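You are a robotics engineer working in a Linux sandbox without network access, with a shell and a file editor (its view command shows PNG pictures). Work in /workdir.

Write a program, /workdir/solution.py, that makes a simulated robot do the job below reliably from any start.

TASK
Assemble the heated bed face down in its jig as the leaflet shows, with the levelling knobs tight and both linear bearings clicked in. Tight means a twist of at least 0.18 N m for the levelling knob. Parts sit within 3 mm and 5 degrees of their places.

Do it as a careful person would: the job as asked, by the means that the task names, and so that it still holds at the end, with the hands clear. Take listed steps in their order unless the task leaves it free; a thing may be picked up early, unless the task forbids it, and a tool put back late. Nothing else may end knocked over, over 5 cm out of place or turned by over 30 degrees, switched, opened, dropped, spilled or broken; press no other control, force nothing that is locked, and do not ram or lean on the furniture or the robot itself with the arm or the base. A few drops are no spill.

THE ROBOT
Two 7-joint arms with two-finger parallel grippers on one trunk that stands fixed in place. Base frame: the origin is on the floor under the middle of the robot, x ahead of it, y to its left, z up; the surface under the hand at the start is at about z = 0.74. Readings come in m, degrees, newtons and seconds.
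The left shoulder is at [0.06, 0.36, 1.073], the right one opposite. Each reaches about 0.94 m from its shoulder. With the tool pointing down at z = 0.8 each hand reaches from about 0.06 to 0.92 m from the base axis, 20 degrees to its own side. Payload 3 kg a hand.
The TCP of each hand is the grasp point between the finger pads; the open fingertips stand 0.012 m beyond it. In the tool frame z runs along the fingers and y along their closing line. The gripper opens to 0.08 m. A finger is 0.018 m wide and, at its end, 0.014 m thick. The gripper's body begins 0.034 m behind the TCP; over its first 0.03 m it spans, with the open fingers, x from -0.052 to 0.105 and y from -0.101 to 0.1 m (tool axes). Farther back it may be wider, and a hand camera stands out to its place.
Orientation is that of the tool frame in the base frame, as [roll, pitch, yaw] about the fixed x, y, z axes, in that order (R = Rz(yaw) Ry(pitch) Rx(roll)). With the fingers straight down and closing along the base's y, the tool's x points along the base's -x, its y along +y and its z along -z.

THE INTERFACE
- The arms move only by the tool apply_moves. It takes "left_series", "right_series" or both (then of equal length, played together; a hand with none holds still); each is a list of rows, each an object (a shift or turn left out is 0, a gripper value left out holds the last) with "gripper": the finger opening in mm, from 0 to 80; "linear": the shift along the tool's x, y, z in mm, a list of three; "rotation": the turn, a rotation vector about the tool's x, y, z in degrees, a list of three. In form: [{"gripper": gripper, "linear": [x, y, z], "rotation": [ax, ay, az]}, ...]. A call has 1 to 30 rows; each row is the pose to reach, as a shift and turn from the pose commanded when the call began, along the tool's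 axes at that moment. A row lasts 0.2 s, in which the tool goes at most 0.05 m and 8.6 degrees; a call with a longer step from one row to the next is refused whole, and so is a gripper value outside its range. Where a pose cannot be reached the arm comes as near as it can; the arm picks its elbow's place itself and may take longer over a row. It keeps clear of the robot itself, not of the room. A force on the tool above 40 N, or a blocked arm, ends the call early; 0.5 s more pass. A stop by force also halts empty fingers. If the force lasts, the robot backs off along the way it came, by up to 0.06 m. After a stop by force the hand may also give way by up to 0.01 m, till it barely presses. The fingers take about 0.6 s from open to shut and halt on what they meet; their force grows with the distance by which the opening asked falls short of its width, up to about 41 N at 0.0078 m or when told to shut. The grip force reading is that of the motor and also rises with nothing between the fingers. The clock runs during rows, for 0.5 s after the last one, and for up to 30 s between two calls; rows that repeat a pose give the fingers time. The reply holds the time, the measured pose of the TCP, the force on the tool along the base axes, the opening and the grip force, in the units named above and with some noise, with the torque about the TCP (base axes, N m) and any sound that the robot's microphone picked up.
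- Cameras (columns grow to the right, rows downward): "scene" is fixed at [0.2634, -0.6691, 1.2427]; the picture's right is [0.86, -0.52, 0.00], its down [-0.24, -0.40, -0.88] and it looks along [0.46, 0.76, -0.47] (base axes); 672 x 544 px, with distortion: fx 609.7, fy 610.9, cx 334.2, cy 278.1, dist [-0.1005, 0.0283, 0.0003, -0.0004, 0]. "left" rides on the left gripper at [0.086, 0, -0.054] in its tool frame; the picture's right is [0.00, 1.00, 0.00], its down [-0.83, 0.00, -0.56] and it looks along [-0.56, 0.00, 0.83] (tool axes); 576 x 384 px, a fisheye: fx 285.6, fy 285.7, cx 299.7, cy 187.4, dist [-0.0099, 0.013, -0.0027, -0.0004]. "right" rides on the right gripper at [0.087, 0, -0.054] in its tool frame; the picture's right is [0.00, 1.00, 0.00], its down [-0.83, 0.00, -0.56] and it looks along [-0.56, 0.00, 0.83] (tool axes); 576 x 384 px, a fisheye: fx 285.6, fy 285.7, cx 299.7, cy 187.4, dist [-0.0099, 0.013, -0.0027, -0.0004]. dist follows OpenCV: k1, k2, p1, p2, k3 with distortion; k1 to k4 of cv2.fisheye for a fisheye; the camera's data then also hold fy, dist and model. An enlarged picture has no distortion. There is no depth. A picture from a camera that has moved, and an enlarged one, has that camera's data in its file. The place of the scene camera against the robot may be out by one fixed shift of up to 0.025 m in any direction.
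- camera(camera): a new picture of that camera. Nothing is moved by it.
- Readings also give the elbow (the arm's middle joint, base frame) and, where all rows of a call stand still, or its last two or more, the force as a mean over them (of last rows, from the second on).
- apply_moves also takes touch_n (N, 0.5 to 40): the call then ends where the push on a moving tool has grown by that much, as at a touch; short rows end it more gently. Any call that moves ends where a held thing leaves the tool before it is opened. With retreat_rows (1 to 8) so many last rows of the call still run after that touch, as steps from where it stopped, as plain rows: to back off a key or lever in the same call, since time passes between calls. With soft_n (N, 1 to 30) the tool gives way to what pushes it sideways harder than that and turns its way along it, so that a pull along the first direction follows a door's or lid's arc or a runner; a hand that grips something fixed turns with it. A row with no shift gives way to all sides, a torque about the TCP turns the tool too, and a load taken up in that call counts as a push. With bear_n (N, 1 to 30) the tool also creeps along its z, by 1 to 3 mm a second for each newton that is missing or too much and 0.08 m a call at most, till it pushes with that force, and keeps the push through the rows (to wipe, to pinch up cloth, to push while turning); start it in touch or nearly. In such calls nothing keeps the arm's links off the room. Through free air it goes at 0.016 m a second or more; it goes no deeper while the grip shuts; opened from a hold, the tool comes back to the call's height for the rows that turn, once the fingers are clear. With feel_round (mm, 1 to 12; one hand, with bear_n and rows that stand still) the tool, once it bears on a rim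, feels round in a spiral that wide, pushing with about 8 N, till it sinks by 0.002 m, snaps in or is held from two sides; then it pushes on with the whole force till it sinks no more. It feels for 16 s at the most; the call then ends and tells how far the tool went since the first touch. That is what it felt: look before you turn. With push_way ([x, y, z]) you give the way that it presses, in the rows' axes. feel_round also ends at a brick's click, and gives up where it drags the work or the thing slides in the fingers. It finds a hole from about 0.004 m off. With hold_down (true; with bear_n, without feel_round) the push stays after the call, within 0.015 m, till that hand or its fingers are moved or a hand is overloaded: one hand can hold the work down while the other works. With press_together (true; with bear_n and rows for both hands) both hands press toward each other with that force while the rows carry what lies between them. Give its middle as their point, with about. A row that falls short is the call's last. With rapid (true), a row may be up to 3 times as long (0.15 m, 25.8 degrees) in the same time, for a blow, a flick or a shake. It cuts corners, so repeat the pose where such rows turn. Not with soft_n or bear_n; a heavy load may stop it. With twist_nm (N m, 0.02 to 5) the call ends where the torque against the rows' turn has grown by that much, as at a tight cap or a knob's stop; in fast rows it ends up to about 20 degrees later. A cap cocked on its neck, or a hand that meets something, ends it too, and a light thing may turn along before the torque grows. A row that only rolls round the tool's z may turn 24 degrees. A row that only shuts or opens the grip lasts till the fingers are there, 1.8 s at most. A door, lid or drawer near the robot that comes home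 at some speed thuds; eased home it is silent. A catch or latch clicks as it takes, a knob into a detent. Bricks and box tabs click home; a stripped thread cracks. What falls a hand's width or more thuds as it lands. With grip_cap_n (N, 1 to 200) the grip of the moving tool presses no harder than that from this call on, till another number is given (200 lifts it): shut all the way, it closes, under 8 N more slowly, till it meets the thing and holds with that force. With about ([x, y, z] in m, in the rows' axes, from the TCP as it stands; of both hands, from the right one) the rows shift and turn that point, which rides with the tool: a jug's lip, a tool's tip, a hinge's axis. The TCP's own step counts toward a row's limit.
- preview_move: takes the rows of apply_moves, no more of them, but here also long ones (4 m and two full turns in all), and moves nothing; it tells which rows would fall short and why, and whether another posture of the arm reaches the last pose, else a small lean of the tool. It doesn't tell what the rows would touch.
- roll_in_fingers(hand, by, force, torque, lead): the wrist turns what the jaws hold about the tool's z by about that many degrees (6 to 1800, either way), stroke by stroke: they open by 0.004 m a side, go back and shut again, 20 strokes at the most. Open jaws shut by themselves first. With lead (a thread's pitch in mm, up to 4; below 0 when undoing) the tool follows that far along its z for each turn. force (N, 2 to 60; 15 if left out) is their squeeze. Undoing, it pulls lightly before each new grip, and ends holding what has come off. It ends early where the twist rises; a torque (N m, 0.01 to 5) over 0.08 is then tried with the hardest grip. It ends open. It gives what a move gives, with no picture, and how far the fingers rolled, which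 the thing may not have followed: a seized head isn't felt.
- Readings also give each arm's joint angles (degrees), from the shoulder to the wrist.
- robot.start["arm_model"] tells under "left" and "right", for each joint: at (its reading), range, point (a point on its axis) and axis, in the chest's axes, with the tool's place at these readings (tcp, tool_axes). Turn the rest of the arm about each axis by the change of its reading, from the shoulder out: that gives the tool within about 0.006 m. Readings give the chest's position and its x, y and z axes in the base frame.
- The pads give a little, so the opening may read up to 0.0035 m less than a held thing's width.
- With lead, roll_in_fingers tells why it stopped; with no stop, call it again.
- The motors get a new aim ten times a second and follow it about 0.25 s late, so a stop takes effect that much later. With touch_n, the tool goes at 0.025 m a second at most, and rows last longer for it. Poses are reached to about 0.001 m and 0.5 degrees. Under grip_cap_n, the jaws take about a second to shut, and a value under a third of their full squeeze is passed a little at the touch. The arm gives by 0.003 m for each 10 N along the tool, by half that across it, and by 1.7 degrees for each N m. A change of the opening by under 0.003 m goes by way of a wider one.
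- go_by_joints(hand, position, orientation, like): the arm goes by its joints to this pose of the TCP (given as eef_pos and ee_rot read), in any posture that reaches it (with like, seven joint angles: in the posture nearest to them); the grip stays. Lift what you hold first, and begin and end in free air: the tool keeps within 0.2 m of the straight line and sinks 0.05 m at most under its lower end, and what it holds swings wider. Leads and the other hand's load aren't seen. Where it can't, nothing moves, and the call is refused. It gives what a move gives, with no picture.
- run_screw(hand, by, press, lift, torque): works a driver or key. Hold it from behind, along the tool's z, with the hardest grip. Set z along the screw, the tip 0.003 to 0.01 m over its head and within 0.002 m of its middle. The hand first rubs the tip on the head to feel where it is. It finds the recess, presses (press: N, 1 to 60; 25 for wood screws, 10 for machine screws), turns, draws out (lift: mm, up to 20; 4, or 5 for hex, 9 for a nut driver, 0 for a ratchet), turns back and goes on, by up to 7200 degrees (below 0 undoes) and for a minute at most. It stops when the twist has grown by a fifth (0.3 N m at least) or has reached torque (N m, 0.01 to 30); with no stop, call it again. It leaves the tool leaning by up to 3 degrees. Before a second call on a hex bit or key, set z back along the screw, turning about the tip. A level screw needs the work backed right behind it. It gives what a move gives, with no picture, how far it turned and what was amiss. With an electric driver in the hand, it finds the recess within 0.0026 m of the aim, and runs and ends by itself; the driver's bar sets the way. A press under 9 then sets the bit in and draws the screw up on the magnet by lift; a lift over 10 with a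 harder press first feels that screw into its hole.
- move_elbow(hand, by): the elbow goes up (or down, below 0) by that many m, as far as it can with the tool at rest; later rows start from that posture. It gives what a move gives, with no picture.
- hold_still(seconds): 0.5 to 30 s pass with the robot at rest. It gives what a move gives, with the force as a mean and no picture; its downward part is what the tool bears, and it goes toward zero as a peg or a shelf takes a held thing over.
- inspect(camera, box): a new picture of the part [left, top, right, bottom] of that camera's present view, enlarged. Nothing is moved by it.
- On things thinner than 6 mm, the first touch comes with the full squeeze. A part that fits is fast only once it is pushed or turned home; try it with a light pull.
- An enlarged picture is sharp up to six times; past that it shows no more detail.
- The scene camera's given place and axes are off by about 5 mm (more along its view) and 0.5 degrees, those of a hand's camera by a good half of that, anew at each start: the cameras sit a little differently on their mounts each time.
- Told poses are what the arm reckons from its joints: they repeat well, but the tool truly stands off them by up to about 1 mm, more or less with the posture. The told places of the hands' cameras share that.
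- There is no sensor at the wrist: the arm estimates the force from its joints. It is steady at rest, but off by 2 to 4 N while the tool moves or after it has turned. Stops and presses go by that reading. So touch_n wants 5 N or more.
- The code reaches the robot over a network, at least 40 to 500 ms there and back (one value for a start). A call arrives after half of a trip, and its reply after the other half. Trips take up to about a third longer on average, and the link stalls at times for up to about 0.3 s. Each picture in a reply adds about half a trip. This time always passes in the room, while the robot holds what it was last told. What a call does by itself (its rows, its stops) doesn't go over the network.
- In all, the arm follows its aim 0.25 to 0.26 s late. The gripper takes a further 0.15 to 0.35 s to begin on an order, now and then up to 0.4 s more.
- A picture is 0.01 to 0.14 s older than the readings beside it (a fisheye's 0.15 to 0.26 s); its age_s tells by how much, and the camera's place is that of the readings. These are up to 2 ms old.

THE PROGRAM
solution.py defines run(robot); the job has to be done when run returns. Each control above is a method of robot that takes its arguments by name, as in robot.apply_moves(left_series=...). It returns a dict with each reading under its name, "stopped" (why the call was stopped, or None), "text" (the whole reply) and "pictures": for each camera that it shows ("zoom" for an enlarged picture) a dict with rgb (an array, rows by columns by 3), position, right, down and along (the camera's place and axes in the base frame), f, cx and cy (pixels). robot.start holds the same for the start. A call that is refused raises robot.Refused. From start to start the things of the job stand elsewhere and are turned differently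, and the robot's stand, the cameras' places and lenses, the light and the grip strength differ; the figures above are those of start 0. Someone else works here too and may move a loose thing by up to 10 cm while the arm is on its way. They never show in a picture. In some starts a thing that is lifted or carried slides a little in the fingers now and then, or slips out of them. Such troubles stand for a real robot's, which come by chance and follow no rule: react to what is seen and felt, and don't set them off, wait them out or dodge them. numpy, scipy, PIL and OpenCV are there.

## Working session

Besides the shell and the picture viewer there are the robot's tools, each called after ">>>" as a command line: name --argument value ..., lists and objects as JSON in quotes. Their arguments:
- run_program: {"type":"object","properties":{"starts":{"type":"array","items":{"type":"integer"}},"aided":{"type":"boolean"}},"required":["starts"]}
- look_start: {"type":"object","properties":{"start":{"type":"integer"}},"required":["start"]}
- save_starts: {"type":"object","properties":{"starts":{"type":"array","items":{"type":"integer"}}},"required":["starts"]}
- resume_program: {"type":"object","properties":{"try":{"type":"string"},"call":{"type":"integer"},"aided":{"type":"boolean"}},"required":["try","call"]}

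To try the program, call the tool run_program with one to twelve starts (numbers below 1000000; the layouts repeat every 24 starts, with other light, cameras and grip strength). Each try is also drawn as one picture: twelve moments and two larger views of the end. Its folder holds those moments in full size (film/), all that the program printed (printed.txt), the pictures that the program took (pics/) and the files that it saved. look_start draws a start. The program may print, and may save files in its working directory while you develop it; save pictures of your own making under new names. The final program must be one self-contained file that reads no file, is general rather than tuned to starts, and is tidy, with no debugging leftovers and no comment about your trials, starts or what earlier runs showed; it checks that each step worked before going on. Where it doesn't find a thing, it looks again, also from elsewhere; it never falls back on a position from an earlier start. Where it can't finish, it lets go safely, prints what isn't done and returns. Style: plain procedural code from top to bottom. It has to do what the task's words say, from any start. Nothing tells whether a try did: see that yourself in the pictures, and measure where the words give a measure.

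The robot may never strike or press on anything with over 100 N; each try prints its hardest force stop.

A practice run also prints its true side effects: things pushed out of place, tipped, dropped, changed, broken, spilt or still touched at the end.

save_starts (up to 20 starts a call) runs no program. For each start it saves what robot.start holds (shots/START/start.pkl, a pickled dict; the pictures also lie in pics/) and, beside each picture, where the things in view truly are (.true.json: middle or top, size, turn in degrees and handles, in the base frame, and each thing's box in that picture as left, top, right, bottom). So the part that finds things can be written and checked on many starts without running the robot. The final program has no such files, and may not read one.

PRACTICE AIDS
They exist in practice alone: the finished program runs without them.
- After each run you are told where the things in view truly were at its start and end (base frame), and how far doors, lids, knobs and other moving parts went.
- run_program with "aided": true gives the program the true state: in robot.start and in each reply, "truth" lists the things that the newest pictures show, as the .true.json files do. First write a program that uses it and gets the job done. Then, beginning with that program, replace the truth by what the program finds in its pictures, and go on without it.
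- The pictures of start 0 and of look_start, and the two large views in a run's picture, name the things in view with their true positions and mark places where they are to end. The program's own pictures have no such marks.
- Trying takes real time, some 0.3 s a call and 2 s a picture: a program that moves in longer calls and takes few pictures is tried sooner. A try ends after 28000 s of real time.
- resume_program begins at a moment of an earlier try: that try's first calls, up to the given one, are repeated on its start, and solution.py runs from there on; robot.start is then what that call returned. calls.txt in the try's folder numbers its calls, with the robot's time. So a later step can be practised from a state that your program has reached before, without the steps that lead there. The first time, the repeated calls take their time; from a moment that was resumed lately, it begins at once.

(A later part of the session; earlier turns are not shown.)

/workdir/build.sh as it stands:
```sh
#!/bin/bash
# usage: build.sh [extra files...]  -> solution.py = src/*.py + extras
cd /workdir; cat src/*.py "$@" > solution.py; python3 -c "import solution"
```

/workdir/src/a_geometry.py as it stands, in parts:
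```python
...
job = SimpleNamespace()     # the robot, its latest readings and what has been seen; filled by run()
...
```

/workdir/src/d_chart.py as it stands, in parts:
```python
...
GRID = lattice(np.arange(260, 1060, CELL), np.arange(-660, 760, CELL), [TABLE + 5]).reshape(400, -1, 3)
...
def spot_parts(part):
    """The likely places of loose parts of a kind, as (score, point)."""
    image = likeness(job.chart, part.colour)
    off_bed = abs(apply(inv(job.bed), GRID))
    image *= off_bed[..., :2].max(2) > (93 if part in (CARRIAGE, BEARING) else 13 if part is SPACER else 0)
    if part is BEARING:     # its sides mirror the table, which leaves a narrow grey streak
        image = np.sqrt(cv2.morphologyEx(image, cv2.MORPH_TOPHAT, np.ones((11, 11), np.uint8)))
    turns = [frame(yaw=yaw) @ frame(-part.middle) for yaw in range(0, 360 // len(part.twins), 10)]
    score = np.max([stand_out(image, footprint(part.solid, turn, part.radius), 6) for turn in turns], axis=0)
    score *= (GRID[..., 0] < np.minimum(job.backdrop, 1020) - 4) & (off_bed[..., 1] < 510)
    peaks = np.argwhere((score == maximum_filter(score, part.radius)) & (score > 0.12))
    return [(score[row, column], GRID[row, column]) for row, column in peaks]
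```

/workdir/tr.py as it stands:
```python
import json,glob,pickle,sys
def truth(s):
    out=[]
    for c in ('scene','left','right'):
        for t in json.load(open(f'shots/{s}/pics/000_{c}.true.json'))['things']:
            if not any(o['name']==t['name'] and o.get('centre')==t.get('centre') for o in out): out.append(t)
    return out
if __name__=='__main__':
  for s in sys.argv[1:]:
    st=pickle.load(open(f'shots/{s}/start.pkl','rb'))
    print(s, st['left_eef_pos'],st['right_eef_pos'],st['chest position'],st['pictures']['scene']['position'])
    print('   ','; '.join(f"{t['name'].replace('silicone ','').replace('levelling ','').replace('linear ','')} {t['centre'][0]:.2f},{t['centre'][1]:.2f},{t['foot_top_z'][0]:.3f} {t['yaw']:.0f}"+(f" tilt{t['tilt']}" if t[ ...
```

```bash
cd /workdir && cat src/g_fit.py dev/hook.py off.py
```

```text
# ---------------------------------------------------------------- fitting a part

def plan_seat(part, place):
    """The hand that fits a part at a place on the bed, and that place turned as suits the hand."""
    options = []
    for hand, twin in product(SIDE, part.twins):
        pose = job.bed @ place @ twin @ part.hold
        room = leeway(pose, hand_points(50))
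        if tilt(twin) < 1 and reachable(hand, pose) and room > 0:
            cost = (3 * (hand == 'right') + strain(hand, pose) + max(0, 25 - room) / 8
                    + max(0, stretch(hand, pose) - 711))
            options.append((cost, hand, place @ twin))
    if not options:
        raise Unfinished(f'no hand reaches the place of the {part.name}')
    return min(options, key=itemgetter(0))[1:]


def height_over(hand, pose):
    return tool(hand)[2, 3] - pose[2, 3]


def stir(hand, end, radius):
    """Circle over a tool pose with a light push, so that a part which rests on a rim finds its way in."""
    pressed = raised(end, height_over(hand, end) - 4)
    play(hand, [pressed] + [frame((x, y, 0)) @ pressed for x, y in circle(radius, count=10)] + [pressed])


def sink(hand, end, stages):
    """Lower a held part to a tool pose by stages, each a little past a height at which it may catch."""
    for height in stages:
        for radius in (1.5, 2.2, 3.0, None):
            creep(hand, raised(end, height))
            if height_over(hand, end) < max(height, 0) + 1.5:
                break
            if radius is None or not holding(hand):
                return False
            stir(hand, end, radius)
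        end = frame((*(tool(hand) - end)[:2, 3], 0)) @ end
    return holding(hand)


def click_in(hand, end):
    """Press a held bearing into its clips till it is heard to snap in."""
    job.heard = ''
    for depth, radius in ((2.5, 0), (5, 1.2), (5, 2.0), (9, 0)):
        creep(hand, raised(end, -depth), 8 + depth)
        if radius and holding(hand) and not clicked():
            stir(hand, end, radius)
        if clicked() or not holding(hand):
            break
    return clicked()


def clicked():
    """Whether a bearing was heard to snap in, and not to pop out again."""
    return max(job.heard.rfind('snap'), job.heard.rfind('click')) > job.heard.rfind('pop')


def insert(hand, part, held, seat):
    """Carry a held part over its seat, measure it in the fingers and lower it. Tells whether it went in."""
    entry = 10 if part is BEARING else job.bed[2, 3] + SCREW_TOP - seat[2, 3]
    for _ in range(3):
        if not travel(hand, cruising(raised(seat @ inv(held), entry + 12)), apply(held, part.solid.edges[::20, 0])):
            return False
        held = measure_held(hand, part, held)
        if held is None or norm(turn_of(held @ part.hold)) > 10 or norm((held @ part.hold)[:3, 3]) > 7:
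            return False
        end = seat @ inv(held)
        if not fly(hand, raised(end, entry + 4), step=10):
            return False
        if part is BEARING:
            went_in = click_in(hand, end)
        elif part is KNOB:
            went_in = sink(hand, raised(end, THREAD), [3.5, -2.5])
        elif part is SHORT_SPACER:  # the fingers stay above the cable channel; it slides down the rest by itself
            went_in = sink(hand, end, [entry - 5, 10])
        else:
            went_in = sink(hand, end, [entry - 5.5, -2.5])
        if went_in or not holding(hand):
            return went_in
    return False


def tighten(hand, seat):
    """Run a held knob down its screw stroke by stroke. Tells whether it was turned with the twist that is tight."""
    def free(angle):
        pose = seat @ KNOB.hold @ frame(yaw=angle)
        return strain(hand, pose) < 1.2 and leeway(pose, hand_points(50)) > 3

    def rolled(start, end, rate, height, drop):
        shares = np.linspace(0, 1, int(np.ceil(abs(end - start) / rate)) + 1)[1:]
        return [raised(axis, height - s * drop) @ frame(yaw=start + s * (end - start)) for s in shares]

    first = -30 * len(list(takewhile(free, range(-30, -151, -30))))
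    last = 30 * len(list(takewhile(free, range(30, first + 181, 30))))
    axis = seat @ KNOB.hold
    axis[:2, 3] = tool(hand)[:2, 3]
    angle, height, job.heard = 0.0, THREAD, ''
    play(hand, [tool(hand), 49, *path(hand, tool(hand), raised(axis, height), 5), 0])
    for _ in range(3000 // max(last - first, 30) + 5):
        drop = (last - angle) / 360 * PITCH
        ran = angle >= last or play(hand, rolled(angle, last, 15, height - 1, drop), twist_nm=0.3)
        reached = angle + (heading((inv(axis) @ tool(hand))[:3, 0]) - angle + 90) % 360 - 90
        height, angle = max(0, height - (reached - angle) / 360 * PITCH), last if ran else reached
        if not ran:
            back = 30 * (angle > last - 20 and angle >= first + 20)
            play(hand, [49, *rolled(angle, angle - back, 20, height, 0), 0] * (back > 0)
                 + rolled(angle - back, angle - back + 20, 5, height, 0))
            angle += 20 - back
            twist = job.readings[hand + '_ft_torque'][2]
            play(hand, [49])
            if twist - job.readings[hand + '_ft_torque'][2] > TIGHT:
                return 'crack' not in job.heard
        back = 30 * ((angle - first + 5) // 30)
        play(hand, [49, *rolled(angle, angle - back, 22.5, height, 0), raised(axis, height) @ frame(yaw=angle - back), 0])
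        angle -= back
        if not holding(hand):
            break
    return False


def fit_part(part, place):
    """Fit one part at a place on the bed and check it."""
    hand, place = plan_seat(part, place)
    for attempt in range(6):
        measure_bed(hand)
        seat = job.bed @ place
        if attempt and part not in (KNOB, BEARING) and seated(hand, part, seat):
            break
        held = take(hand, part)
        if insert(hand, part, held, seat):
            tight = part is not KNOB or tighten(hand, seat)
            let_go(hand)
            if tight and (clicked() if part is BEARING else seated(hand, part, seat)):
                break
        elif holding(hand):
            fly(hand, cruising(raised(tool(hand), 10)), step=10)
            set_down(hand, hand, part, held)
        else:
            let_go(hand, 20)
        glance(hand, tool(hand)[:3, 3], 130)
    else:
        raise Unfinished(f'the {part.name} would not go in')
    job.fitted.append((part.solid, seat))


# ---------------------------------------------------------------- the job

def find_bed():
    for _ in range(3):
        survey()
        job.bed = spot_bed()
        if job.bed is not None:
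            job.backdrop = spot_backdrop()
            return
    raise Unfinished('the jig is not found')


def run(robot):
    job.robot, job.readings, job.heard = robot, dict(robot.start), ''
    job.aim = {hand: tool(hand) for hand in SIDE}
    job.lens = {hand: robot.start['pictures'][hand] for hand in SIDE}
    job.wood = {hand: np.float32(np.median(job.lens[hand]['rgb'][20:200, 100:480], axis=(0, 1))) for hand in SIDE}
    job.mount = {hand: MOUNT for hand in SIDE}
    job.backdrop, job.fitted, job.surveys = GRID[-1, :, 0], [], 0

    steps = [(GUIDE, frame((*SCREWS[0], 3), -90)), (SHORT_SPACER, frame((*SCREWS[0], 6)))]
    steps += [(SPACER, frame((x, y, 3))) for x, y in SCREWS[1:]]
    steps += [(CARRIAGE, frame((0, 0, 21), -90))]
    steps += [(KNOB, frame((x, y, 24))) for x, y in SCREWS]
    steps += [(BEARING, frame((x, 0, 34.5), -90)) for x in (36, -36)]
    try:
        find_bed()
        for part, place in steps:
            fit_part(part, place)
        print('The heated bed is assembled.')
    except (Unfinished, robot.Refused) as reason:
        print(f'Stopped: {reason}. Not done:', ', '.join(part.name for part, _ in steps[len(job.fitted):]))
        for hand in SIDE:
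            job.aim[hand] = tool(hand)
            put_down(hand)
    for hand in SIDE:
        park(hand)


# ======== development hook ========
import pickle as _pickle, traceback as _tb, os as _os, sys as _sys
np.set_printoptions(precision=1, suppress=True, linewidth=220)
_D = SimpleNamespace(n=0, k=0, pic=0, out=None, log=[], truth=None)
def six(T): return np.r_[T[:3, 3], turn_of(T)].round(2)
def say(*a):
    print(*a, file=_D.out, flush=True)
def _who(n=3):
    return '<'.join([f.name for f in _tb.extract_stack()[::-1] if f.name[0] not in '<_' and f.name not in ('play', 'run', 'send', 'fit', 'run_path')][:n])
class _Proxy:
    def __init__(s, r): s.r = r; s.start = r.start; s.Refused = r.Refused
    def __getattr__(s, name):
        def _f(**kw):
            _D.n += 1
            r = getattr(s.r, name)(**kw)
            _D.pic += bool(r.get('pictures'))
            _D.log.append((name, kw, {k: v for k, v in r.items() if k not in ('pictures',)}, _D.pic, list(r.get('pictures', {}))))
            h = kw.get('hand') or ('left' if 'left_series' in kw else 'right' if 'right_series' in kw else None)
            if h and 'clock' in r:
                ex = ' | '.join(l.split('; the commanded')[0].replace('the force on the tool changed by as much as was asked', 'touch') for l in r['text'].split('\n') if not l.startswith(('left_', 'right_', 'chest', 'clock', 'left joints', 'right joints')))
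                q = r[h+'_joint angles']
                say(f"#{_D.n} {r['clock']:.0f} {h[0]} {_who()} {np.array(r[h+'_eef_pos'])*1000} F={np.round(r[h+'_force']).astype(int)} Tz={r[h+'_ft_torque'][2]} g={r[h+'_finger_gap']*1000:.1f}/{r[h+'_finger_force']:.0f} q={q[2]:.0f},{q[6]:.0f} {'!! '+ex if ex else ''}")
            return r
        return _f
_fit = fit
def fit(sights, solid, guess, axes, doubt, reach):
    T, q = _fit(sights, solid, guess, axes, doubt, reach)
    _D.k += 1
    say(f"  fit{_D.k} pic{_D.pic} {_who(2)} at={T[:3,3]} d={six(inv(axes) @ T @ inv(guess) @ axes)} q={q:.2f}")
    ims = []
    for v, _ in sights:
        im = (255 * (np.asarray(v.lens['rgb']) / 255) ** .75).astype(np.uint8)
        for p in outline(v, solid, T)[1]:
            cv2.circle(im, tuple(np.int32(p * 16).tolist()), 14, (0, 255, 0), -1, cv2.LINE_AA, 4)
        ims.append(cv2.resize(im, (576, 576)) if len(sights) > 1 else im)
    cv2.imwrite(f'fit{_D.k:03d}_{_who(1)}.jpg', (np.vstack([np.hstack(ims[:2]), np.hstack(ims[2:])]) if len(ims) == 4 else np.hstack(ims))[..., ::-1], [1, 80])
    return T, q
def _short(a):
    if isinstance(a, np.ndarray): return f'{a[:3,3]}y{heading(a[:3,0]):.0f}t{tilt(a):.0f}' if a.shape == (4, 4) else str(a) if a.size < 7 else '..'
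    if isinstance(a, SimpleNamespace): return getattr(a, 'name', None) or ('..' if hasattr(a, 'light') or hasattr(a, 'faces') else ' '.join(f'{k}={_short(v)}' for k, v in vars(a).items()))
    if isinstance(a, (tuple, list)): return '(' + ', '.join(_short(x) for x in a[:6]) + ')'
    return f'{a:.2f}' if isinstance(a, (float, np.floating)) else str(a)
def _wrap(name):
    g = globals()[name]
    def _f(*a, **k):
        if name == 'fit_part':
            say(f'== call {_D.n} {_short(a)}')
            _pickle.dump({k: v for k, v in vars(job).items() if k != 'robot'}, open(f'state{_D.n}.pkl', 'wb'))
        r = g(*a, **k)
        say(f'  > {name}{_short(a)} -> {_short(r)}')
        return r
    globals()[name] = _f
for _n in 'fit_part plan_seat best_spot click_in match plan_grip plan_set_down pick set_down insert sink tighten seated'.split():
    if _n in globals(): _wrap(_n)
_run = run
def run(robot):
    _D.out = open('trace.txt', 'w')
    try:
        _run(_Proxy(robot))
    finally:
        _pickle.dump(dict(start={k: v for k, v in robot.start.items()}, log=_D.log, truth=_D.truth, **{k: getattr(job, k) for k in ('wood', 'mount') if hasattr(job, k)}), open('calls.pkl', 'wb'))
"""offline helpers: rebuild views of a run"""
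import pickle, glob, json, re, sys, numpy as np, cv2
from PIL import Image
sys.path.insert(0,'/workdir')
src=''.join(open(f).read() for f in sorted(glob.glob('/workdir/src/*.py')))
open('/workdir/tmp/plain.py','w').write(src)
exec(compile(src,'/workdir/tmp/plain.py','exec'))
np.set_printoptions(precision=2, suppress=True, linewidth=220)
def six(T): return np.r_[T[:3, 3], turn_of(T)].round(2)
class Run:
    def __init__(s,name):
        s.dir=glob.glob(f'/workdir/runs/{name}*')[0] if not glob.glob(f'/workdir/runs/{name}') else f'/workdir/runs/{name}'
        d=pickle.load(open(s.dir+'/calls.pkl','rb')); s.start=d['start']; s.log=d['log']; s.d=d
        s.files=[f for f in sorted(glob.glob(s.dir+'/pics/*.png'),key=lambda f:int(f.split('/')[-1].split('_')[0])) if '/000_' not in f]
        rd=dict(s.start); s.pics=[]
        for name,kw,r,k,keys in s.log:
            rd={**rd,**r}
            if keys: s.pics.append((kw['camera'],rd))
        for k in ('wood','mount'):
            if k in d: setattr(job,k,d[k])
    def picture(s,k):
        f=s.files[k-1]; p=json.load(open(f[:-4]+'.json')); p['rgb']=np.array(Image.open(f).convert('RGB')); return p
    def view(s,k):
        h,job.readings=s.pics[k-1]; s.hand=h
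        return make_view(h,s.picture(k))
def draw(v,items,gamma=.75):
    im=(255*(np.asarray(v.lens['rgb'])/255)**gamma).astype(np.uint8)
    for solid,T in items:
        for p in outline(v,solid,T)[1]: cv2.circle(im,tuple(np.int32(p*16).tolist()),14,(0,255,0),-1,cv2.LINE_AA,4)
    return im
def grey(a,lo=0,hi=1): return np.repeat(np.uint8(np.clip((np.float32(a)-lo)/(hi-lo),0,1)*255)[...,None],3,2)
def sheet(ims,cols,w=400,out='/workdir/tmp/m.png'):
    ims=[cv2.resize(i,(w,int(w*i.shape[0]/i.shape[1])),interpolation=cv2.INTER_AREA) for i in ims]
    h=max(i.shape[0] for i in ims); ims=[np.pad(i,((0,h-i.shape[0]),(0,0),(0,0))) for i in ims]
    ims+= [ims[0]*0]*(-len(ims)%cols)
    Image.fromarray(np.vstack([np.hstack(ims[i:i+cols]) for i in range(0,len(ims),cols)])).save(out)
```

View /workdir/start0/pics/000_scene.png

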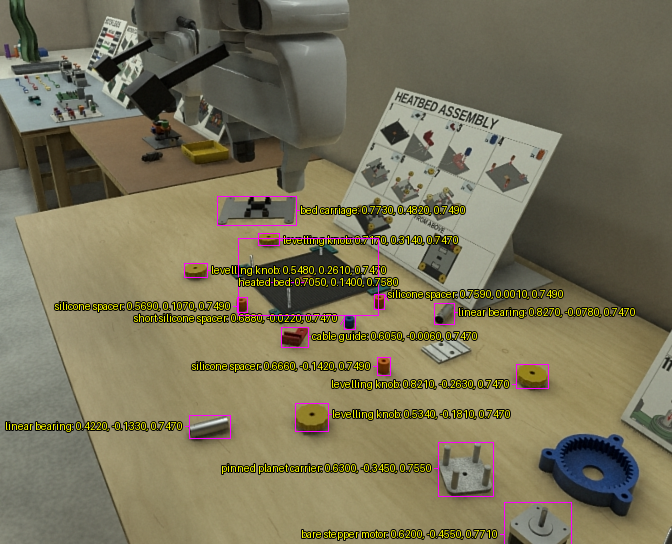

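```bash
cd /workdir && python3 - <<'E'
import re
p='src/d_chart.py'; s=open(p).read()
s=s.replace("score *= (GRID[..., 0] < np.minimum(job.backdrop, 1020) - 4) & (off_bed[..., 1] < 510)","score *= (GRID[..., 0] > 325) & (GRID[..., 0] < np.minimum(job.backdrop, 1020) - 4) & (off_bed[..., 1] < 510)")
open(p,'w').write(s)
E
./build.sh dev/hook.py && python3 tr.py 0 && ls runs | tail -20; nproc; free -g
```

```text
0 [0.5251, 0.1758, 1.0475] [0.4759, -0.2128, 1.0805] [0.0, -0.0001, 1.0729] [ 0.2634 -0.6691  1.2427]
    cable guide 0.60,-0.01,0.740 43; short spacer 0.69,-0.02,0.740 -110; spacer 0.57,0.11,0.740 -81; spacer 0.76,0.00,0.740 66; spacer 0.67,-0.14,0.740 145; bed carriage 0.77,0.48,0.740 150; bearing 0.83,-0.08,0.740 -152; bearing 0.42,-0.13,0.740 171; knob 0.72,0.31,0.740 -54; knob 0.82,-0.26,0.740 -138; knob 0.53,-0.18,0.740 -20; knob 0.55,0.26,0.740 -138; heated bed 0.70,0.14,0.740 -90; pinned planet carrier 0.63,-0.34,0.740 -70; bare stepper motor 0.62,-0.46,0.740 -86
001_start0
003_start0
004_start0
004_start4
004_start9
005_start0
006_start0
007_start0
008_start0
009_start0
010_start0
011_start0
012_start25
012_start27
012_start34
012_start4
012_start5
012_start9
2
               total        used        free      shared  buff/cache   available
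Mem:               3           0           3           0           0           3
Swap:              0           0           0
```

>>> run_program --starts '[0,27,4]' --aided true

```text
start 0: the program ran to its end; ended at 681 s after 430 calls; force stops 0; side effects: none; picture: runs/013_start0/film.png
truly, at the start (base frame, m): cable guide middle [0.605, -0.006, 0.747], turned 43.0 degrees; short silicone spacer middle [0.688, -0.022, 0.747], turned -110.0 degrees; silicone spacer middle [0.569, 0.107, 0.749], turned -81.0 degrees; silicone spacer middle [0.759, 0.001, 0.749], turned 66.0 degrees; silicone spacer middle [0.666, -0.142, 0.749], turned 145.0 degrees; bed carriage middle [0.773, 0.482, 0.749], turned 150.0 degrees; linear bearing middle [0.827, -0.078, 0.747], turned -152.0 degrees; linear bearing middle [0.422, -0.133, 0.747], turned 171.0 degrees; levelling knob middle [0.717, 0.314, 0.747], turned -54.0 degrees; levelling knob middle [0.821, -0.263, 0.747], turned -138.0 degrees; levelling knob middle [0.534, -0.181, 0.747], turned -20.0 degrees; levelling knob middle [0.548, 0.261, 0.747], turned -138.0 degrees; heated bed middle [0.705, 0.14, 0.758], turned -90.0 degrees; pinned planet carrier middle [0.63, -0.345, 0.755], turned -70.0 degrees; bare stepper motor middle [0.62, -0.455, 0.771], turned -86.0 degrees
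truly, at the end (base frame, m): cable guide middle [0.781, 0.083, 0.75], turned -90.0 degrees; short silicone spacer middle [0.775, 0.07, 0.753], turned -100.0 degrees; silicone spacer middle [0.635, 0.07, 0.752], turned 110.0 degrees; silicone spacer middle [0.635, 0.209, 0.752], turned -159.0 degrees; bed carriage middle [0.705, 0.139, 0.77], turned 90.0 degrees; linear bearing middle [0.827, -0.078, 0.747], turned -152.0 degrees; linear bearing middle [0.422, -0.133, 0.747], turned 171.0 degrees; levelling knob middle [0.717, 0.314, 0.747], turned -54.0 degrees; levelling knob middle [0.821, -0.263, 0.747], turned -138.0 degrees; levelling knob middle [0.534, -0.181, 0.747], turned -20.0 degrees; levelling knob middle [0.548, 0.261, 0.747], turned -138.0 degrees; bare stepper motor middle [0.62, -0.455, 0.771], turned -86.0 degrees; pinned planet carrier middle [0.63, -0.345, 0.755], turned -70.0 degrees
Stopped: no carriage could be found and taken. Not done: carriage, knob, knob, knob, knob, bearing, bearing

start 27: the program ran to its end; ended at 657 s after 455 calls; force stops 0; side effects: none; picture: runs/013_start27/film.png
truly, at the start (base frame, m): cable guide middle [0.771, 0.029, 0.747], turned 57.0 degrees; short silicone spacer middle [0.585, -0.086, 0.747], turned -69.0 degrees; silicone spacer middle [0.541, -0.024, 0.749], turned -70.0 degrees; silicone spacer middle [0.493, -0.073, 0.749], turned 178.0 degrees; silicone spacer middle [0.494, 0.144, 0.749], turned 178.0 degrees; bed carriage middle [0.625, 0.429, 0.749], turned 87.0 degrees; linear bearing middle [0.655, 0.033, 0.747], turned 166.0 degrees; linear bearing middle [0.411, 0.073, 0.747], turned 174.0 degrees; levelling knob middle [0.602, -0.173, 0.747], turned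 3.0 degrees; levelling knob middle [0.875, -0.172, 0.747], turned 24.0 degrees; levelling knob middle [0.799, -0.164, 0.747], turned -169.0 degrees; levelling knob middle [0.8, 0.364, 0.747], turned 95.0 degrees; pinned planet carrier middle [0.63, -0.295, 0.755], turned -70.0 degrees; bare stepper motor middle [0.62, -0.405, 0.771], turned -86.0 degrees; ring gear housing middle [0.757, -0.368, 0.751], turned -78.0 degrees; heated bed middle [0.705, 0.19, 0.758], turned -90.0 degrees
truly, at the end (base frame, m): cable guide middle [0.781, 0.135, 0.75], turned -89.0 degrees; short silicone spacer middle [0.775, 0.12, 0.753], turned 32.0 degrees; silicone spacer middle [0.636, 0.121, 0.752], turned -60.0 degrees; silicone spacer middle [0.635, 0.261, 0.752], turned -148.0 degrees; bed carriage middle [0.705, 0.191, 0.77], turned 90.0 degrees; linear bearing middle [0.655, 0.033, 0.747], turned 166.0 degrees; linear bearing middle [0.411, 0.073, 0.747], turned 174.0 degrees; levelling knob middle [0.602, -0.173, 0.747], turned 3.0 degrees; levelling knob middle [0.875, -0.172, 0.747], turned 24.0 degrees; levelling knob middle [0.799, -0.164, 0.747], turned -169.0 degrees; levelling knob middle [0.8, 0.364, 0.747], turned 95.0 degrees; bare stepper motor middle [0.62, -0.405, 0.771], turned -86.0 degrees; pinned planet carrier middle [0.63, -0.295, 0.755], turned -70.0 degrees
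Stopped: no carriage could be found and taken. Not done: carriage, knob, knob, knob, knob, bearing, bearing

start 4: the program ran to its end; ended at 364 s after 252 calls; force stops 0; side effects: none; picture: runs/013_start4/film.png
truly, at the start (base frame, m): cable guide middle [0.915, -0.229, 0.747], turned 136.0 degrees; short silicone spacer middle [0.825, 0.053, 0.747], turned 20.0 degrees; silicone spacer middle [0.736, -0.158, 0.749], turned -169.0 degrees; silicone spacer middle [0.514, 0.05, 0.749], turned 44.0 degrees; silicone spacer middle [0.767, -0.344, 0.749], turned -99.0 degrees; bed carriage middle [0.575, 0.341, 0.749], turned 10.0 degrees; linear bearing middle [0.623, -0.058, 0.747], turned -157.0 degrees; linear bearing middle [0.517, -0.106, 0.747], turned 58.0 degrees; levelling knob middle [0.548, -0.252, 0.747], turned -164.0 degrees; levelling knob middle [0.641, -0.147, 0.747], turned -106.0 degrees; levelling knob middle [0.726, -0.079, 0.747], turned -86.0 degrees; levelling knob middle [0.776, 0.285, 0.747], turned -19.0 degrees; heated bed middle [0.705, 0.09, 0.758], turned -90.0 degrees; pinned planet carrier middle [0.63, -0.395, 0.755], turned -70.0 degrees; bare stepper motor middle [0.62, -0.505, 0.771], turned -86.0 degrees; ring gear housing middle [0.757, -0.468, 0.751], turned -78.0 degrees
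truly, at the end (base frame, m): cable guide middle [0.915, -0.229, 0.747], turned 136.0 degrees; short silicone spacer middle [0.825, 0.053, 0.747], turned 20.0 degrees; silicone spacer middle [0.736, -0.158, 0.749], turned -169.0 degrees; silicone spacer middle [0.514, 0.05, 0.749], turned 44.0 degrees; silicone spacer middle [0.767, -0.344, 0.749], turned -99.0 degrees; bed carriage middle [0.575, 0.341, 0.749], turned 10.0 degrees; linear bearing middle [0.623, -0.058, 0.747], turned -157.0 degrees; linear bearing middle [0.517, -0.106, 0.747], turned 58.0 degrees; levelling knob middle [0.548, -0.252, 0.747], turned -164.0 degrees; levelling knob middle [0.641, -0.147, 0.747], turned -106.0 degrees; levelling knob middle [0.726, -0.079, 0.747], turned -86.0 degrees; levelling knob middle [0.776, 0.285, 0.747], turned -19.0 degrees; bare stepper motor middle [0.62, -0.505, 0.771], turned -86.0 degrees; pinned planet carrier middle [0.63, -0.395, 0.755], turned -70.0 degrees
Stopped: no cable guide could be found and taken. Not done: cable guide, short spacer, spacer, spacer, spacer, carriage, knob, knob, knob, knob, bearing, bearing
```

```bash
cd /workdir && cut -c1-190 runs/013_start0/trace.txt | sed -n 1,110p
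```

```text
#1 3 l fly<cross<park [ 379.8  520.1 1000.1] F=[ 0 -2  0] Tz=0.0 g=79.9/0 q=-21,-16 
#2 5 r fly<cross<travel [ 399.7 -150.3 1000.3] F=[0 1 0] Tz=0.11 g=79.9/0 q=16,26 
  fit1 pic2 calibrate<survey at=[ 395.1 -151.3  999.5] d=[ 4.6 -0.9  0.8  0.   0.  -0. ] q=0.64
#6 9 r fly<cross<travel [ 690.  -150.5  999.7] F=[1 1 0] Tz=-0.18 g=79.9/0 q=10,21 
#8 12 r fly<cross<travel [ 689.9 -429.8 1000.1] F=[ 0 -1  0] Tz=-0.02 g=79.9/0 q=2,-6 
#10 15 r fly<cross<travel [ 399.2 -450.  1000. ] F=[0 0 1] Tz=-0.21 g=79.9/0 q=-2,-14 
#12 17 r fly<cross<park [ 380.  -519.8 1000. ] F=[ 0  1 -1] Tz=-0.22 g=79.9/0 q=-9,-22 
#13 19 l fly<cross<travel [ 400.3  450.  1000.3] F=[0 1 2] Tz=0.02 g=79.9/0 q=-14,-8 
  fit2 pic8 calibrate<survey at=[ 399.1  446.4 1001.9] d=[ 1.2 -3.6 -1.6  0.  -0.  -0. ] q=0.67
#17 23 l fly<cross<travel [690.6 429.3 999.7] F=[-1  0 -2] Tz=-0.09 g=79.9/0 q=-11,-9 
#19 26 l fly<cross<travel [689.  149.1 999.8] F=[-1  1  0] Tz=-0.03 g=79.9/0 q=-2,18 
#21 29 l fly<cross<travel [399.7 150.6 999.6] F=[-2  0 -2] Tz=0.01 g=79.9/0 q=1,31 
== call 22 (cable guide, [ 70. -70.   3.]y-90t0)
  > plan_seat(cable guide, [ 70. -70.   3.]y-90t0) -> (left, [ 70. -70.   3.]y-90t0)
#23 34 l fly<cross<travel [704.  137.2 890.2] F=[-2 -3 -5] Tz=-0.06 g=79.9/0 q=1,-70 
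  fit3 pic16 measure_bed<fit_part at=[704.6 139.5 739.8] d=[ 0.6  1.6 -0.2 -0.  -0.   0.2] q=1.00
  > best_spot(cable guide, left, ()) -> [604. -10. 745.]
#28 38 l fly<cross<travel [603.7  -9.9 849.6] F=[-1  0 -2] Tz=-0.03 g=79.9/0 q=-7,-4 
  > match(.., cable guide, [604. -10. 745.]) -> (0.52, [619.   -1.4 740. ]y40t0)
  fit4 pic18 refine<measure_loose at=[618.8  -0.8 740.1] d=[ 0.3 -0.3  0.1  0.  -0.   3.3] q=0.95
  > plan_grip(left, left, cable guide, [618.8  -0.8 740.1]y43t0) -> pose=[587.2 -11.1 756.9]y133t180 held=[-14.2  30.   16.8]y90t180 width=13.50 ready=False
#31 42 l fly<cross<travel [587.4 -11.1 814.9] F=[ 1  0 -3] Tz=0.09 g=79.9/0 q=-4,-14 
  fit5 pic19 refine<measure_loose at=[618.9  -0.7 740.1] d=[ 0.2  0.1  0.   0.   0.  -0. ] q=0.98
#33 44 l pick<take<fit_part [587.4 -11.1 815. ] F=[ 0 -1 -3] Tz=0.1 g=23.1/0 q=-4,-14 
#34 45 l fly<pick<take [586.6 -11.  778.5] F=[ 0  0 -2] Tz=0.06 g=23.1/0 q=-4,-14 
#35 47 l creep<pick<take [587.  -10.8 757. ] F=[ 0 -3  1] Tz=-0.03 g=23.1/0 q=-3,-14 
#36 49 l pick<take<fit_part [587.  -10.8 757. ] F=[ 0 -2  1] Tz=-0.02 g=13.2/42 q=-3,-14 
#37 50 l fly<pick<take [587.2 -10.9 812. ] F=[-3 -1 -1] Tz=-0.07 g=13.2/41 q=-4,-14 
  > pick(left, cable guide, pose=[587.2 -11.1 756.9]y133t180 held=[-14.2  30.   16.8]y90t180 width=13.50 ready=False) -> True
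  fit6 pic20 refine<measure_held at=[618.6  -0.6 795. ] d=[-0.1 -0.1 -0.1  0.3  0.6 -0.5] q=0.91
  > plan_set_down(left, left, cable guide, [-13.9  30.   17. ]y89t179) -> [580.1 -60.  756.9]y-30t179
#39 57 l fly<cross<travel [580.6 -58.6 811.9] F=[-2 -2 -4] Tz=-0.11 g=13.2/41 q=26,-152 
#40 58 l fly<cross<travel [580.  -59.5 811.5] F=[ 0  0 -4] Tz=-0.07 g=13.2/41 q=26,-156 
#42 62 l creep<put_down<set_down [580.3 -60.1 756.9] F=[ 0 -1  0] Tz=0.07 g=13.2/41 q=24,-154 !! stopped in row 15 (left hand): touch
#43 64 l let_go<put_down<set_down [580.3 -60.1 756.9] F=[0 0 0] Tz=0.06 g=17.2/0 q=24,-154 
#44 66 l fly<let_go<put_down [580.3 -59.7 812.1] F=[ 0 -2  0] Tz=-0.08 g=17.2/0 q=27,-155 
#45 68 l let_go<put_down<set_down [580.3 -59.7 811.9] F=[ 0 -3  0] Tz=-0.06 g=79.9/0 q=27,-155 
  > set_down(left, left, cable guide, [-14.2  30.   16.8]y90t180) -> None
#46 73 l fly<cross<travel [580.1 -59.6 847.8] F=[-1  0  2] Tz=0.0 g=79.9/0 q=-2,-11 
#47 75 l fly<cross<travel [580.3 -59.9 850.2] F=[-2  1  3] Tz=-0.08 g=79.9/0 q=-4,-2 
  > best_spot(cable guide, left, ()) -> [564. -66. 745.]
#49 77 l fly<cross<travel [563.2 -65.3 849.9] F=[-1  0  3] Tz=0.03 g=79.9/0 q=-3,-2 
  > match(.., cable guide, [564. -66. 745.]) -> (0.52, [552.9 -79.2 740. ]y-120t0)
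  fit7 pic24 refine<measure_loose at=[553.2 -79.6 740.1] d=[ 0.2 -0.2  0.1 -0.   0.   0.6] q=0.93
  > plan_grip(left, left, cable guide, [553.2 -79.6 740.1]y-119t0) -> pose=[579.7 -60.1 756.9]y151t174 held=[ 15.1 -30.   15.3]y-90t174 width=13.50 ready=True
#52 80 l fly<cross<travel [580.  -59.8 814.4] F=[-1 -2  4] Tz=0.08 g=79.9/0 q=-5,7 
  fit8 pic25 refine<measure_loose at=[553.5 -79.3 740.2] d=[ 0.3  0.2  0.1 -0.   0.  -0.2] q=0.92
#54 82 l pick<take<fit_part [579.9 -59.8 814.4] F=[-1 -2  4] Tz=0.05 g=23.8/0 q=-5,7 
#55 84 l fly<pick<take [580.  -59.6 778.9] F=[0 2 5] Tz=0.08 g=23.8/0 q=-5,7 
#56 86 l creep<pick<take [580.1 -60.  757.2] F=[-2 -1  0] Tz=0.01 g=23.8/0 q=-4,7 
#57 87 l pick<take<fit_part [580.  -60.  757.2] F=[-1 -2  0] Tz=-0.02 g=13.2/41 q=-4,7 
#58 89 l fly<pick<take [579.9 -59.9 811.6] F=[-2 -2 -1] Tz=-0.11 g=13.2/42 q=-5,7 
  > pick(left, cable guide, pose=[579.7 -60.1 756.9]y151t174 held=[ 15.1 -30.   15.3]y-90t174 width=13.50 ready=True) -> True
#59 92 l fly<cross<travel [788.  100.  812.2] F=[-2  0  2] Tz=0.01 g=13.2/41 q=-12,15 
  fit9 pic26 refine<measure_held at=[774.2  70.  794.9] d=[ 0.4  0.1  0.8  0.1  0.6 -0.1] q=0.93
#61 94 l fly<insert<fit_part [788.2  99.3 798.5] F=[-1 -3  2] Tz=0.05 g=13.2/41 q=-12,16 
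#62 95 l creep<sink<insert [788.8  99.7 789. ] F=[0 1 0] Tz=-0.11 g=13.2/41 q=-12,16 
#63 98 l creep<sink<insert [789.1  99.8 760.5] F=[-1  2  1] Tz=-0.12 g=13.2/41 q=-12,16 
  > sink(left, [788.4  99.7 760.3]y-180t173, (28.50, -2.50)) -> True
  > insert(left, cable guide, [ 15.1 -30.   15.3]y-90t174, [774.8  69.8 742.8]y-90t0) -> True
#64 100 l let_go<fit_part [789.   99.7 761.5] F=[ 0  1 -3] Tz=-0.13 g=17.2/0 q=-12,16 
#65 102 l fly<let_go<fit_part [789.3  99.9 815.8] F=[ 0  1 -3] Tz=-0.1 g=17.2/0 q=-12,16 
#66 104 l let_go<fit_part [789.3 100.  815.7] F=[ 0  0 -3] Tz=-0.08 g=79.9/0 q=-12,16 
  fit10 pic27 refine<seated at=[774.4  69.4 744.1] d=[ 0.3 -0.4  1.3  0.4  0.2  0.1] q=0.80
  > seated(left, cable guide, [774.8  69.8 742.8]y-90t0) -> True
  > fit_part(cable guide, [ 70. -70.   3.]y-90t0) -> None
== call 67 (short spacer, [ 70. -70.   6.]y0t0)
  > plan_seat(short spacer, [ 70. -70.   6.]y0t0) -> (left, [ 70. -70.   6.]y-75t0)
#68 108 l fly<cross<travel [704.5 139.7 890.1] F=[-2 -2 -7] Tz=-0.03 g=79.9/0 q=4,-69 
  fit11 pic31 measure_bed<fit_part at=[704.1 139.2 739.8] d=[-0.5 -0.3  0.1 -0.  -0.  -0.1] q=0.94
  > best_spot(short spacer, left, ()) -> [690. -16. 745.]
#73 112 l fly<cross<travel [690.  -16.9 834.9] F=[ 0  2 -3] Tz=0.09 g=79.9/0 q=-4,-2 
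  > match(.., short spacer, [690. -16. 745.]) -> (0.82, [687.6 -23.2 739.7]y20t0)
  fit12 pic33 refine<measure_loose at=[688.2 -23.2 739.2] d=[ 0.6 -0.  -0.5 -0.  -0.   0. ] q=1.00
  > plan_grip(left, left, short spacer, [688.2 -23.2 739.2]y20t0) -> pose=[688.2 -23.2 754.2]y95t180 held=[-0.  0. 15.]y180t180 width=16 ready=True
#76 116 l fly<cross<travel [688.3 -23.2 812.4] F=[-1 -2 -5] Tz=0.02 g=79.9/0 q=4,-51 
  fit13 pic34 refine<measure_loose at=[687.8 -23.3 738.9] d=[-0.4 -0.1 -0.3 -0.   0.  -0. ] q=1.00
#78 118 l pick<take<fit_part [688.3 -23.2 812.4] F=[-2 -2 -5] Tz=0.03 g=25.7/0 q=4,-51 
#79 120 l fly<pick<take [687.9 -23.6 776.1] F=[ 0  0 -7] Tz=0.0 g=25.7/0 q=5,-51 
#80 122 l creep<pick<take [688.2 -23.4 753.8] F=[0 1 2] Tz=0.03 g=25.7/0 q=4,-51 
#81 123 l pick<take<fit_part [688.2 -23.3 753.8] F=[0 1 2] Tz=0.02 g=15.2/41 q=4,-51 
#82 125 l fly<pick<take [687.8 -23.6 812.2] F=[-1  0  0] Tz=-0.03 g=15.2/41 q=5,-51 
  > pick(left, short spacer, pose=[688.2 -23.2 754.2]y95t180 held=[-0.  0. 15.]y180t180 width=16 ready=True) -> True
#83 127 l fly<cross<travel [774.1  69.7 812. ] F=[-1 -1  0] Tz=-0.08 g=15.2/41 q=3,-52 
  fit14 pic35 refine<measure_held at=[774.2  69.3 797.9] d=[-0.3 -0.  -0.9  0.  -1.2  0. ] q=1.00
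#85 129 l fly<insert<fit_part [774.   69.2 795.2] F=[ 0 -2  2] Tz=-0.07 g=15.2/42 q=2,-51 
#86 131 l creep<sink<insert [774.2  69.9 785.8] F=[-1  0  1] Tz=0.08 g=15.2/41 q=2,-51 
#87 133 l creep<sink<insert [774.6  70.2 769.3] F=[0 0 0] Tz=0.06 g=15.2/41 q=2,-51 
  > sink(left, [774.2  69.4 759.9]y105t179, (26.00, 10)) -> True
  > insert(left, short spacer, [-0.  0. 15.]y180t180, [774.2  69.3 745.8]y-75t0) -> True
#88 135 l let_go<fit_part [775.   70.2 768.5] F=[ 0  1 -1] Tz=0.06 g=20.1/0 q=2,-51 
#89 136 l fly<let_go<fit_part [774.4  69.8 824.3] F=[ 0  1 -2] Tz=0.0 g=20.1/0 q=2,-51 
#90 138 l let_go<fit_part [774.4  69.9 824.1] F=[-1  2 -2] Tz=0.01 g=79.9/0 q=2,-51 
  fit15 pic36 refine<seated at=[774.1  70.3 745.1] d=[-1.1  0.2 -0.7 -0.3 -0.2  0.1] q=0.93
  > seated(left, short spacer, [774.2  69.3 745.8]y-75t0) -> True
  > fit_part(short spacer, [ 70. -70.   6.]y0t0) -> None
== call 91 (spacer, [70. 70.  3.]y0t0)
  > plan_seat(spacer, [70. 70.  3.]y0t0) -> (left, [70. 70.  3.]y-75t0)
#92 140 l fly<cross<travel [703.8 139.3 889.9] F=[ 2  0 -2] Tz=-0.1 g=79.9/0 q=4,-69 
  fit16 pic40 measure_bed<fit_part at=[704.3 139.9 740. ] d=[ 0.2  0.7  0.2 -0.  -0.   0.1] q=0.95
  > best_spot(spacer, left, ()) -> [568. 106. 745.]
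#97 145 l fly<cross<travel [568.3 106.3 835.9] F=[1 2 0] Tz=0.05 g=79.9/0 q=-5,-2 
  > match(.., spacer, [568. 106. 745.]) -> (0.71, [569.6 106.8 739.7]y10t0)
  fit17 pic42 refine<measure_loose at=[570.  106.7 739.4] d=[ 0.4 -0.1 -0.3 -0.  -0.   0. ] q=1.00
  > plan_grip(left, left, spacer, [570.  106.7 739.4]y10t0) -> pose=[570.  106.7 757.4]y100t180 held=[-0.  0. 18.]y-180t180 width=16 ready=True
#100 149 l fly<cross<travel [570.1 106.6 815. ] F=[1 0 0] Tz=0.04 g=79.9/0 q=6,-50 
  fit18 pic43 refine<measure_loose at=[569.3 106.2 739.4] d=[-0.8 -0.5 -0.1 -0.   0.  -0. ] q=1.00
#102 151 l pick<take<fit_part [570.1 106.6 815.1] F=[2 0 0] Tz=0.06 g=25.7/0 q=6,-50 
#103 152 l fly<pick<take [568.7 106.6 779.4] F=[ 1  0 -1] Tz=-0.02 g=25.7/0 q=5,-49 
#104 155 l creep<pick<take [569.1 105.7 757.8] F=[ 0 -1 -1] Tz=0.1 g=25.7/0 q=3,-50 
```

```bash
cd /workdir && grep -v '^#' runs/013_start4/trace.txt | cut -c1-190 | sed -n 1,24p
```

```text
  fit1 pic2 calibrate<survey at=[ 400.8 -148.3 1000.2] d=[-0.7  1.9 -0.2 -0.  -0.   0. ] q=0.68
  fit2 pic8 calibrate<survey at=[ 398.8  447.4 1000.4] d=[ 1.6 -2.6 -0.1 -0.   0.   0. ] q=0.61
== call 22 (cable guide, [ 70. -70.   3.]y-90t0)
  > plan_seat(cable guide, [ 70. -70.   3.]y-90t0) -> (left, [ 70. -70.   3.]y-90t0)
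  fit3 pic16 measure_bed<fit_part at=[704.8  90.8 740. ] d=[ 2.8  0.8  0.   0.  -0.   0.1] q=1.00
  > best_spot(cable guide, left, ()) -> [ 920. -232.  745.]
  > match(.., cable guide, [ 920. -232.  745.]) -> (0.78, [ 907.3 -215.6  740. ]y140t0)
  fit4 pic18 refine<measure_loose at=[ 908.7 -215.   739.8] d=[ 0.5 -0.1 -0.2 -0.   0.  -3.6] q=0.97
  > plan_grip(right, left, cable guide, [ 908.7 -215.   739.8]y136t0) -> None
  > best_spot(cable guide, left, ([ 920. -232.  745.])) -> None
  > best_spot(cable guide, left, ()) -> [ 916. -230.  745.]
  > match(.., cable guide, [ 916. -230.  745.]) -> (0.77, [ 907.3 -216.   740. ]y140t0)
  fit5 pic29 refine<measure_loose at=[ 908.5 -215.3  739.7] d=[ 0.4  0.  -0.3 -0.   0.  -3.7] q=0.97
  > plan_grip(right, left, cable guide, [ 908.5 -215.3  739.7]y136t0) -> None
  > best_spot(cable guide, left, ([ 916. -230.  745.])) -> None
  > best_spot(cable guide, left, ()) -> [ 916. -230.  745.]
  > match(.., cable guide, [ 916. -230.  745.]) -> (0.77, [ 908.1 -215.2  740. ]y140t0)
  fit6 pic40 refine<measure_loose at=[ 909.  -215.   739.9] d=[ 0.1 -0.5 -0.1 -0.   0.  -3.7] q=0.98
  > plan_grip(right, left, cable guide, [ 909.  -215.   739.9]y136t0) -> None
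  > best_spot(cable guide, left, ([ 916. -230.  745.])) -> None
  > best_spot(cable guide, left, ()) -> [ 920. -232.  745.]
  > match(.., cable guide, [ 920. -232.  745.]) -> (0.79, [ 907.3 -215.6  740. ]y140t0)
  fit7 pic51 refine<measure_loose at=[ 908.1 -215.   739.7] d=[-0.1 -0.1 -0.3 -0.   0.  -3.6] q=0.97
  > plan_grip(right, left, cable guide, [ 908.1 -215.   739.7]y136t0) -> None
```

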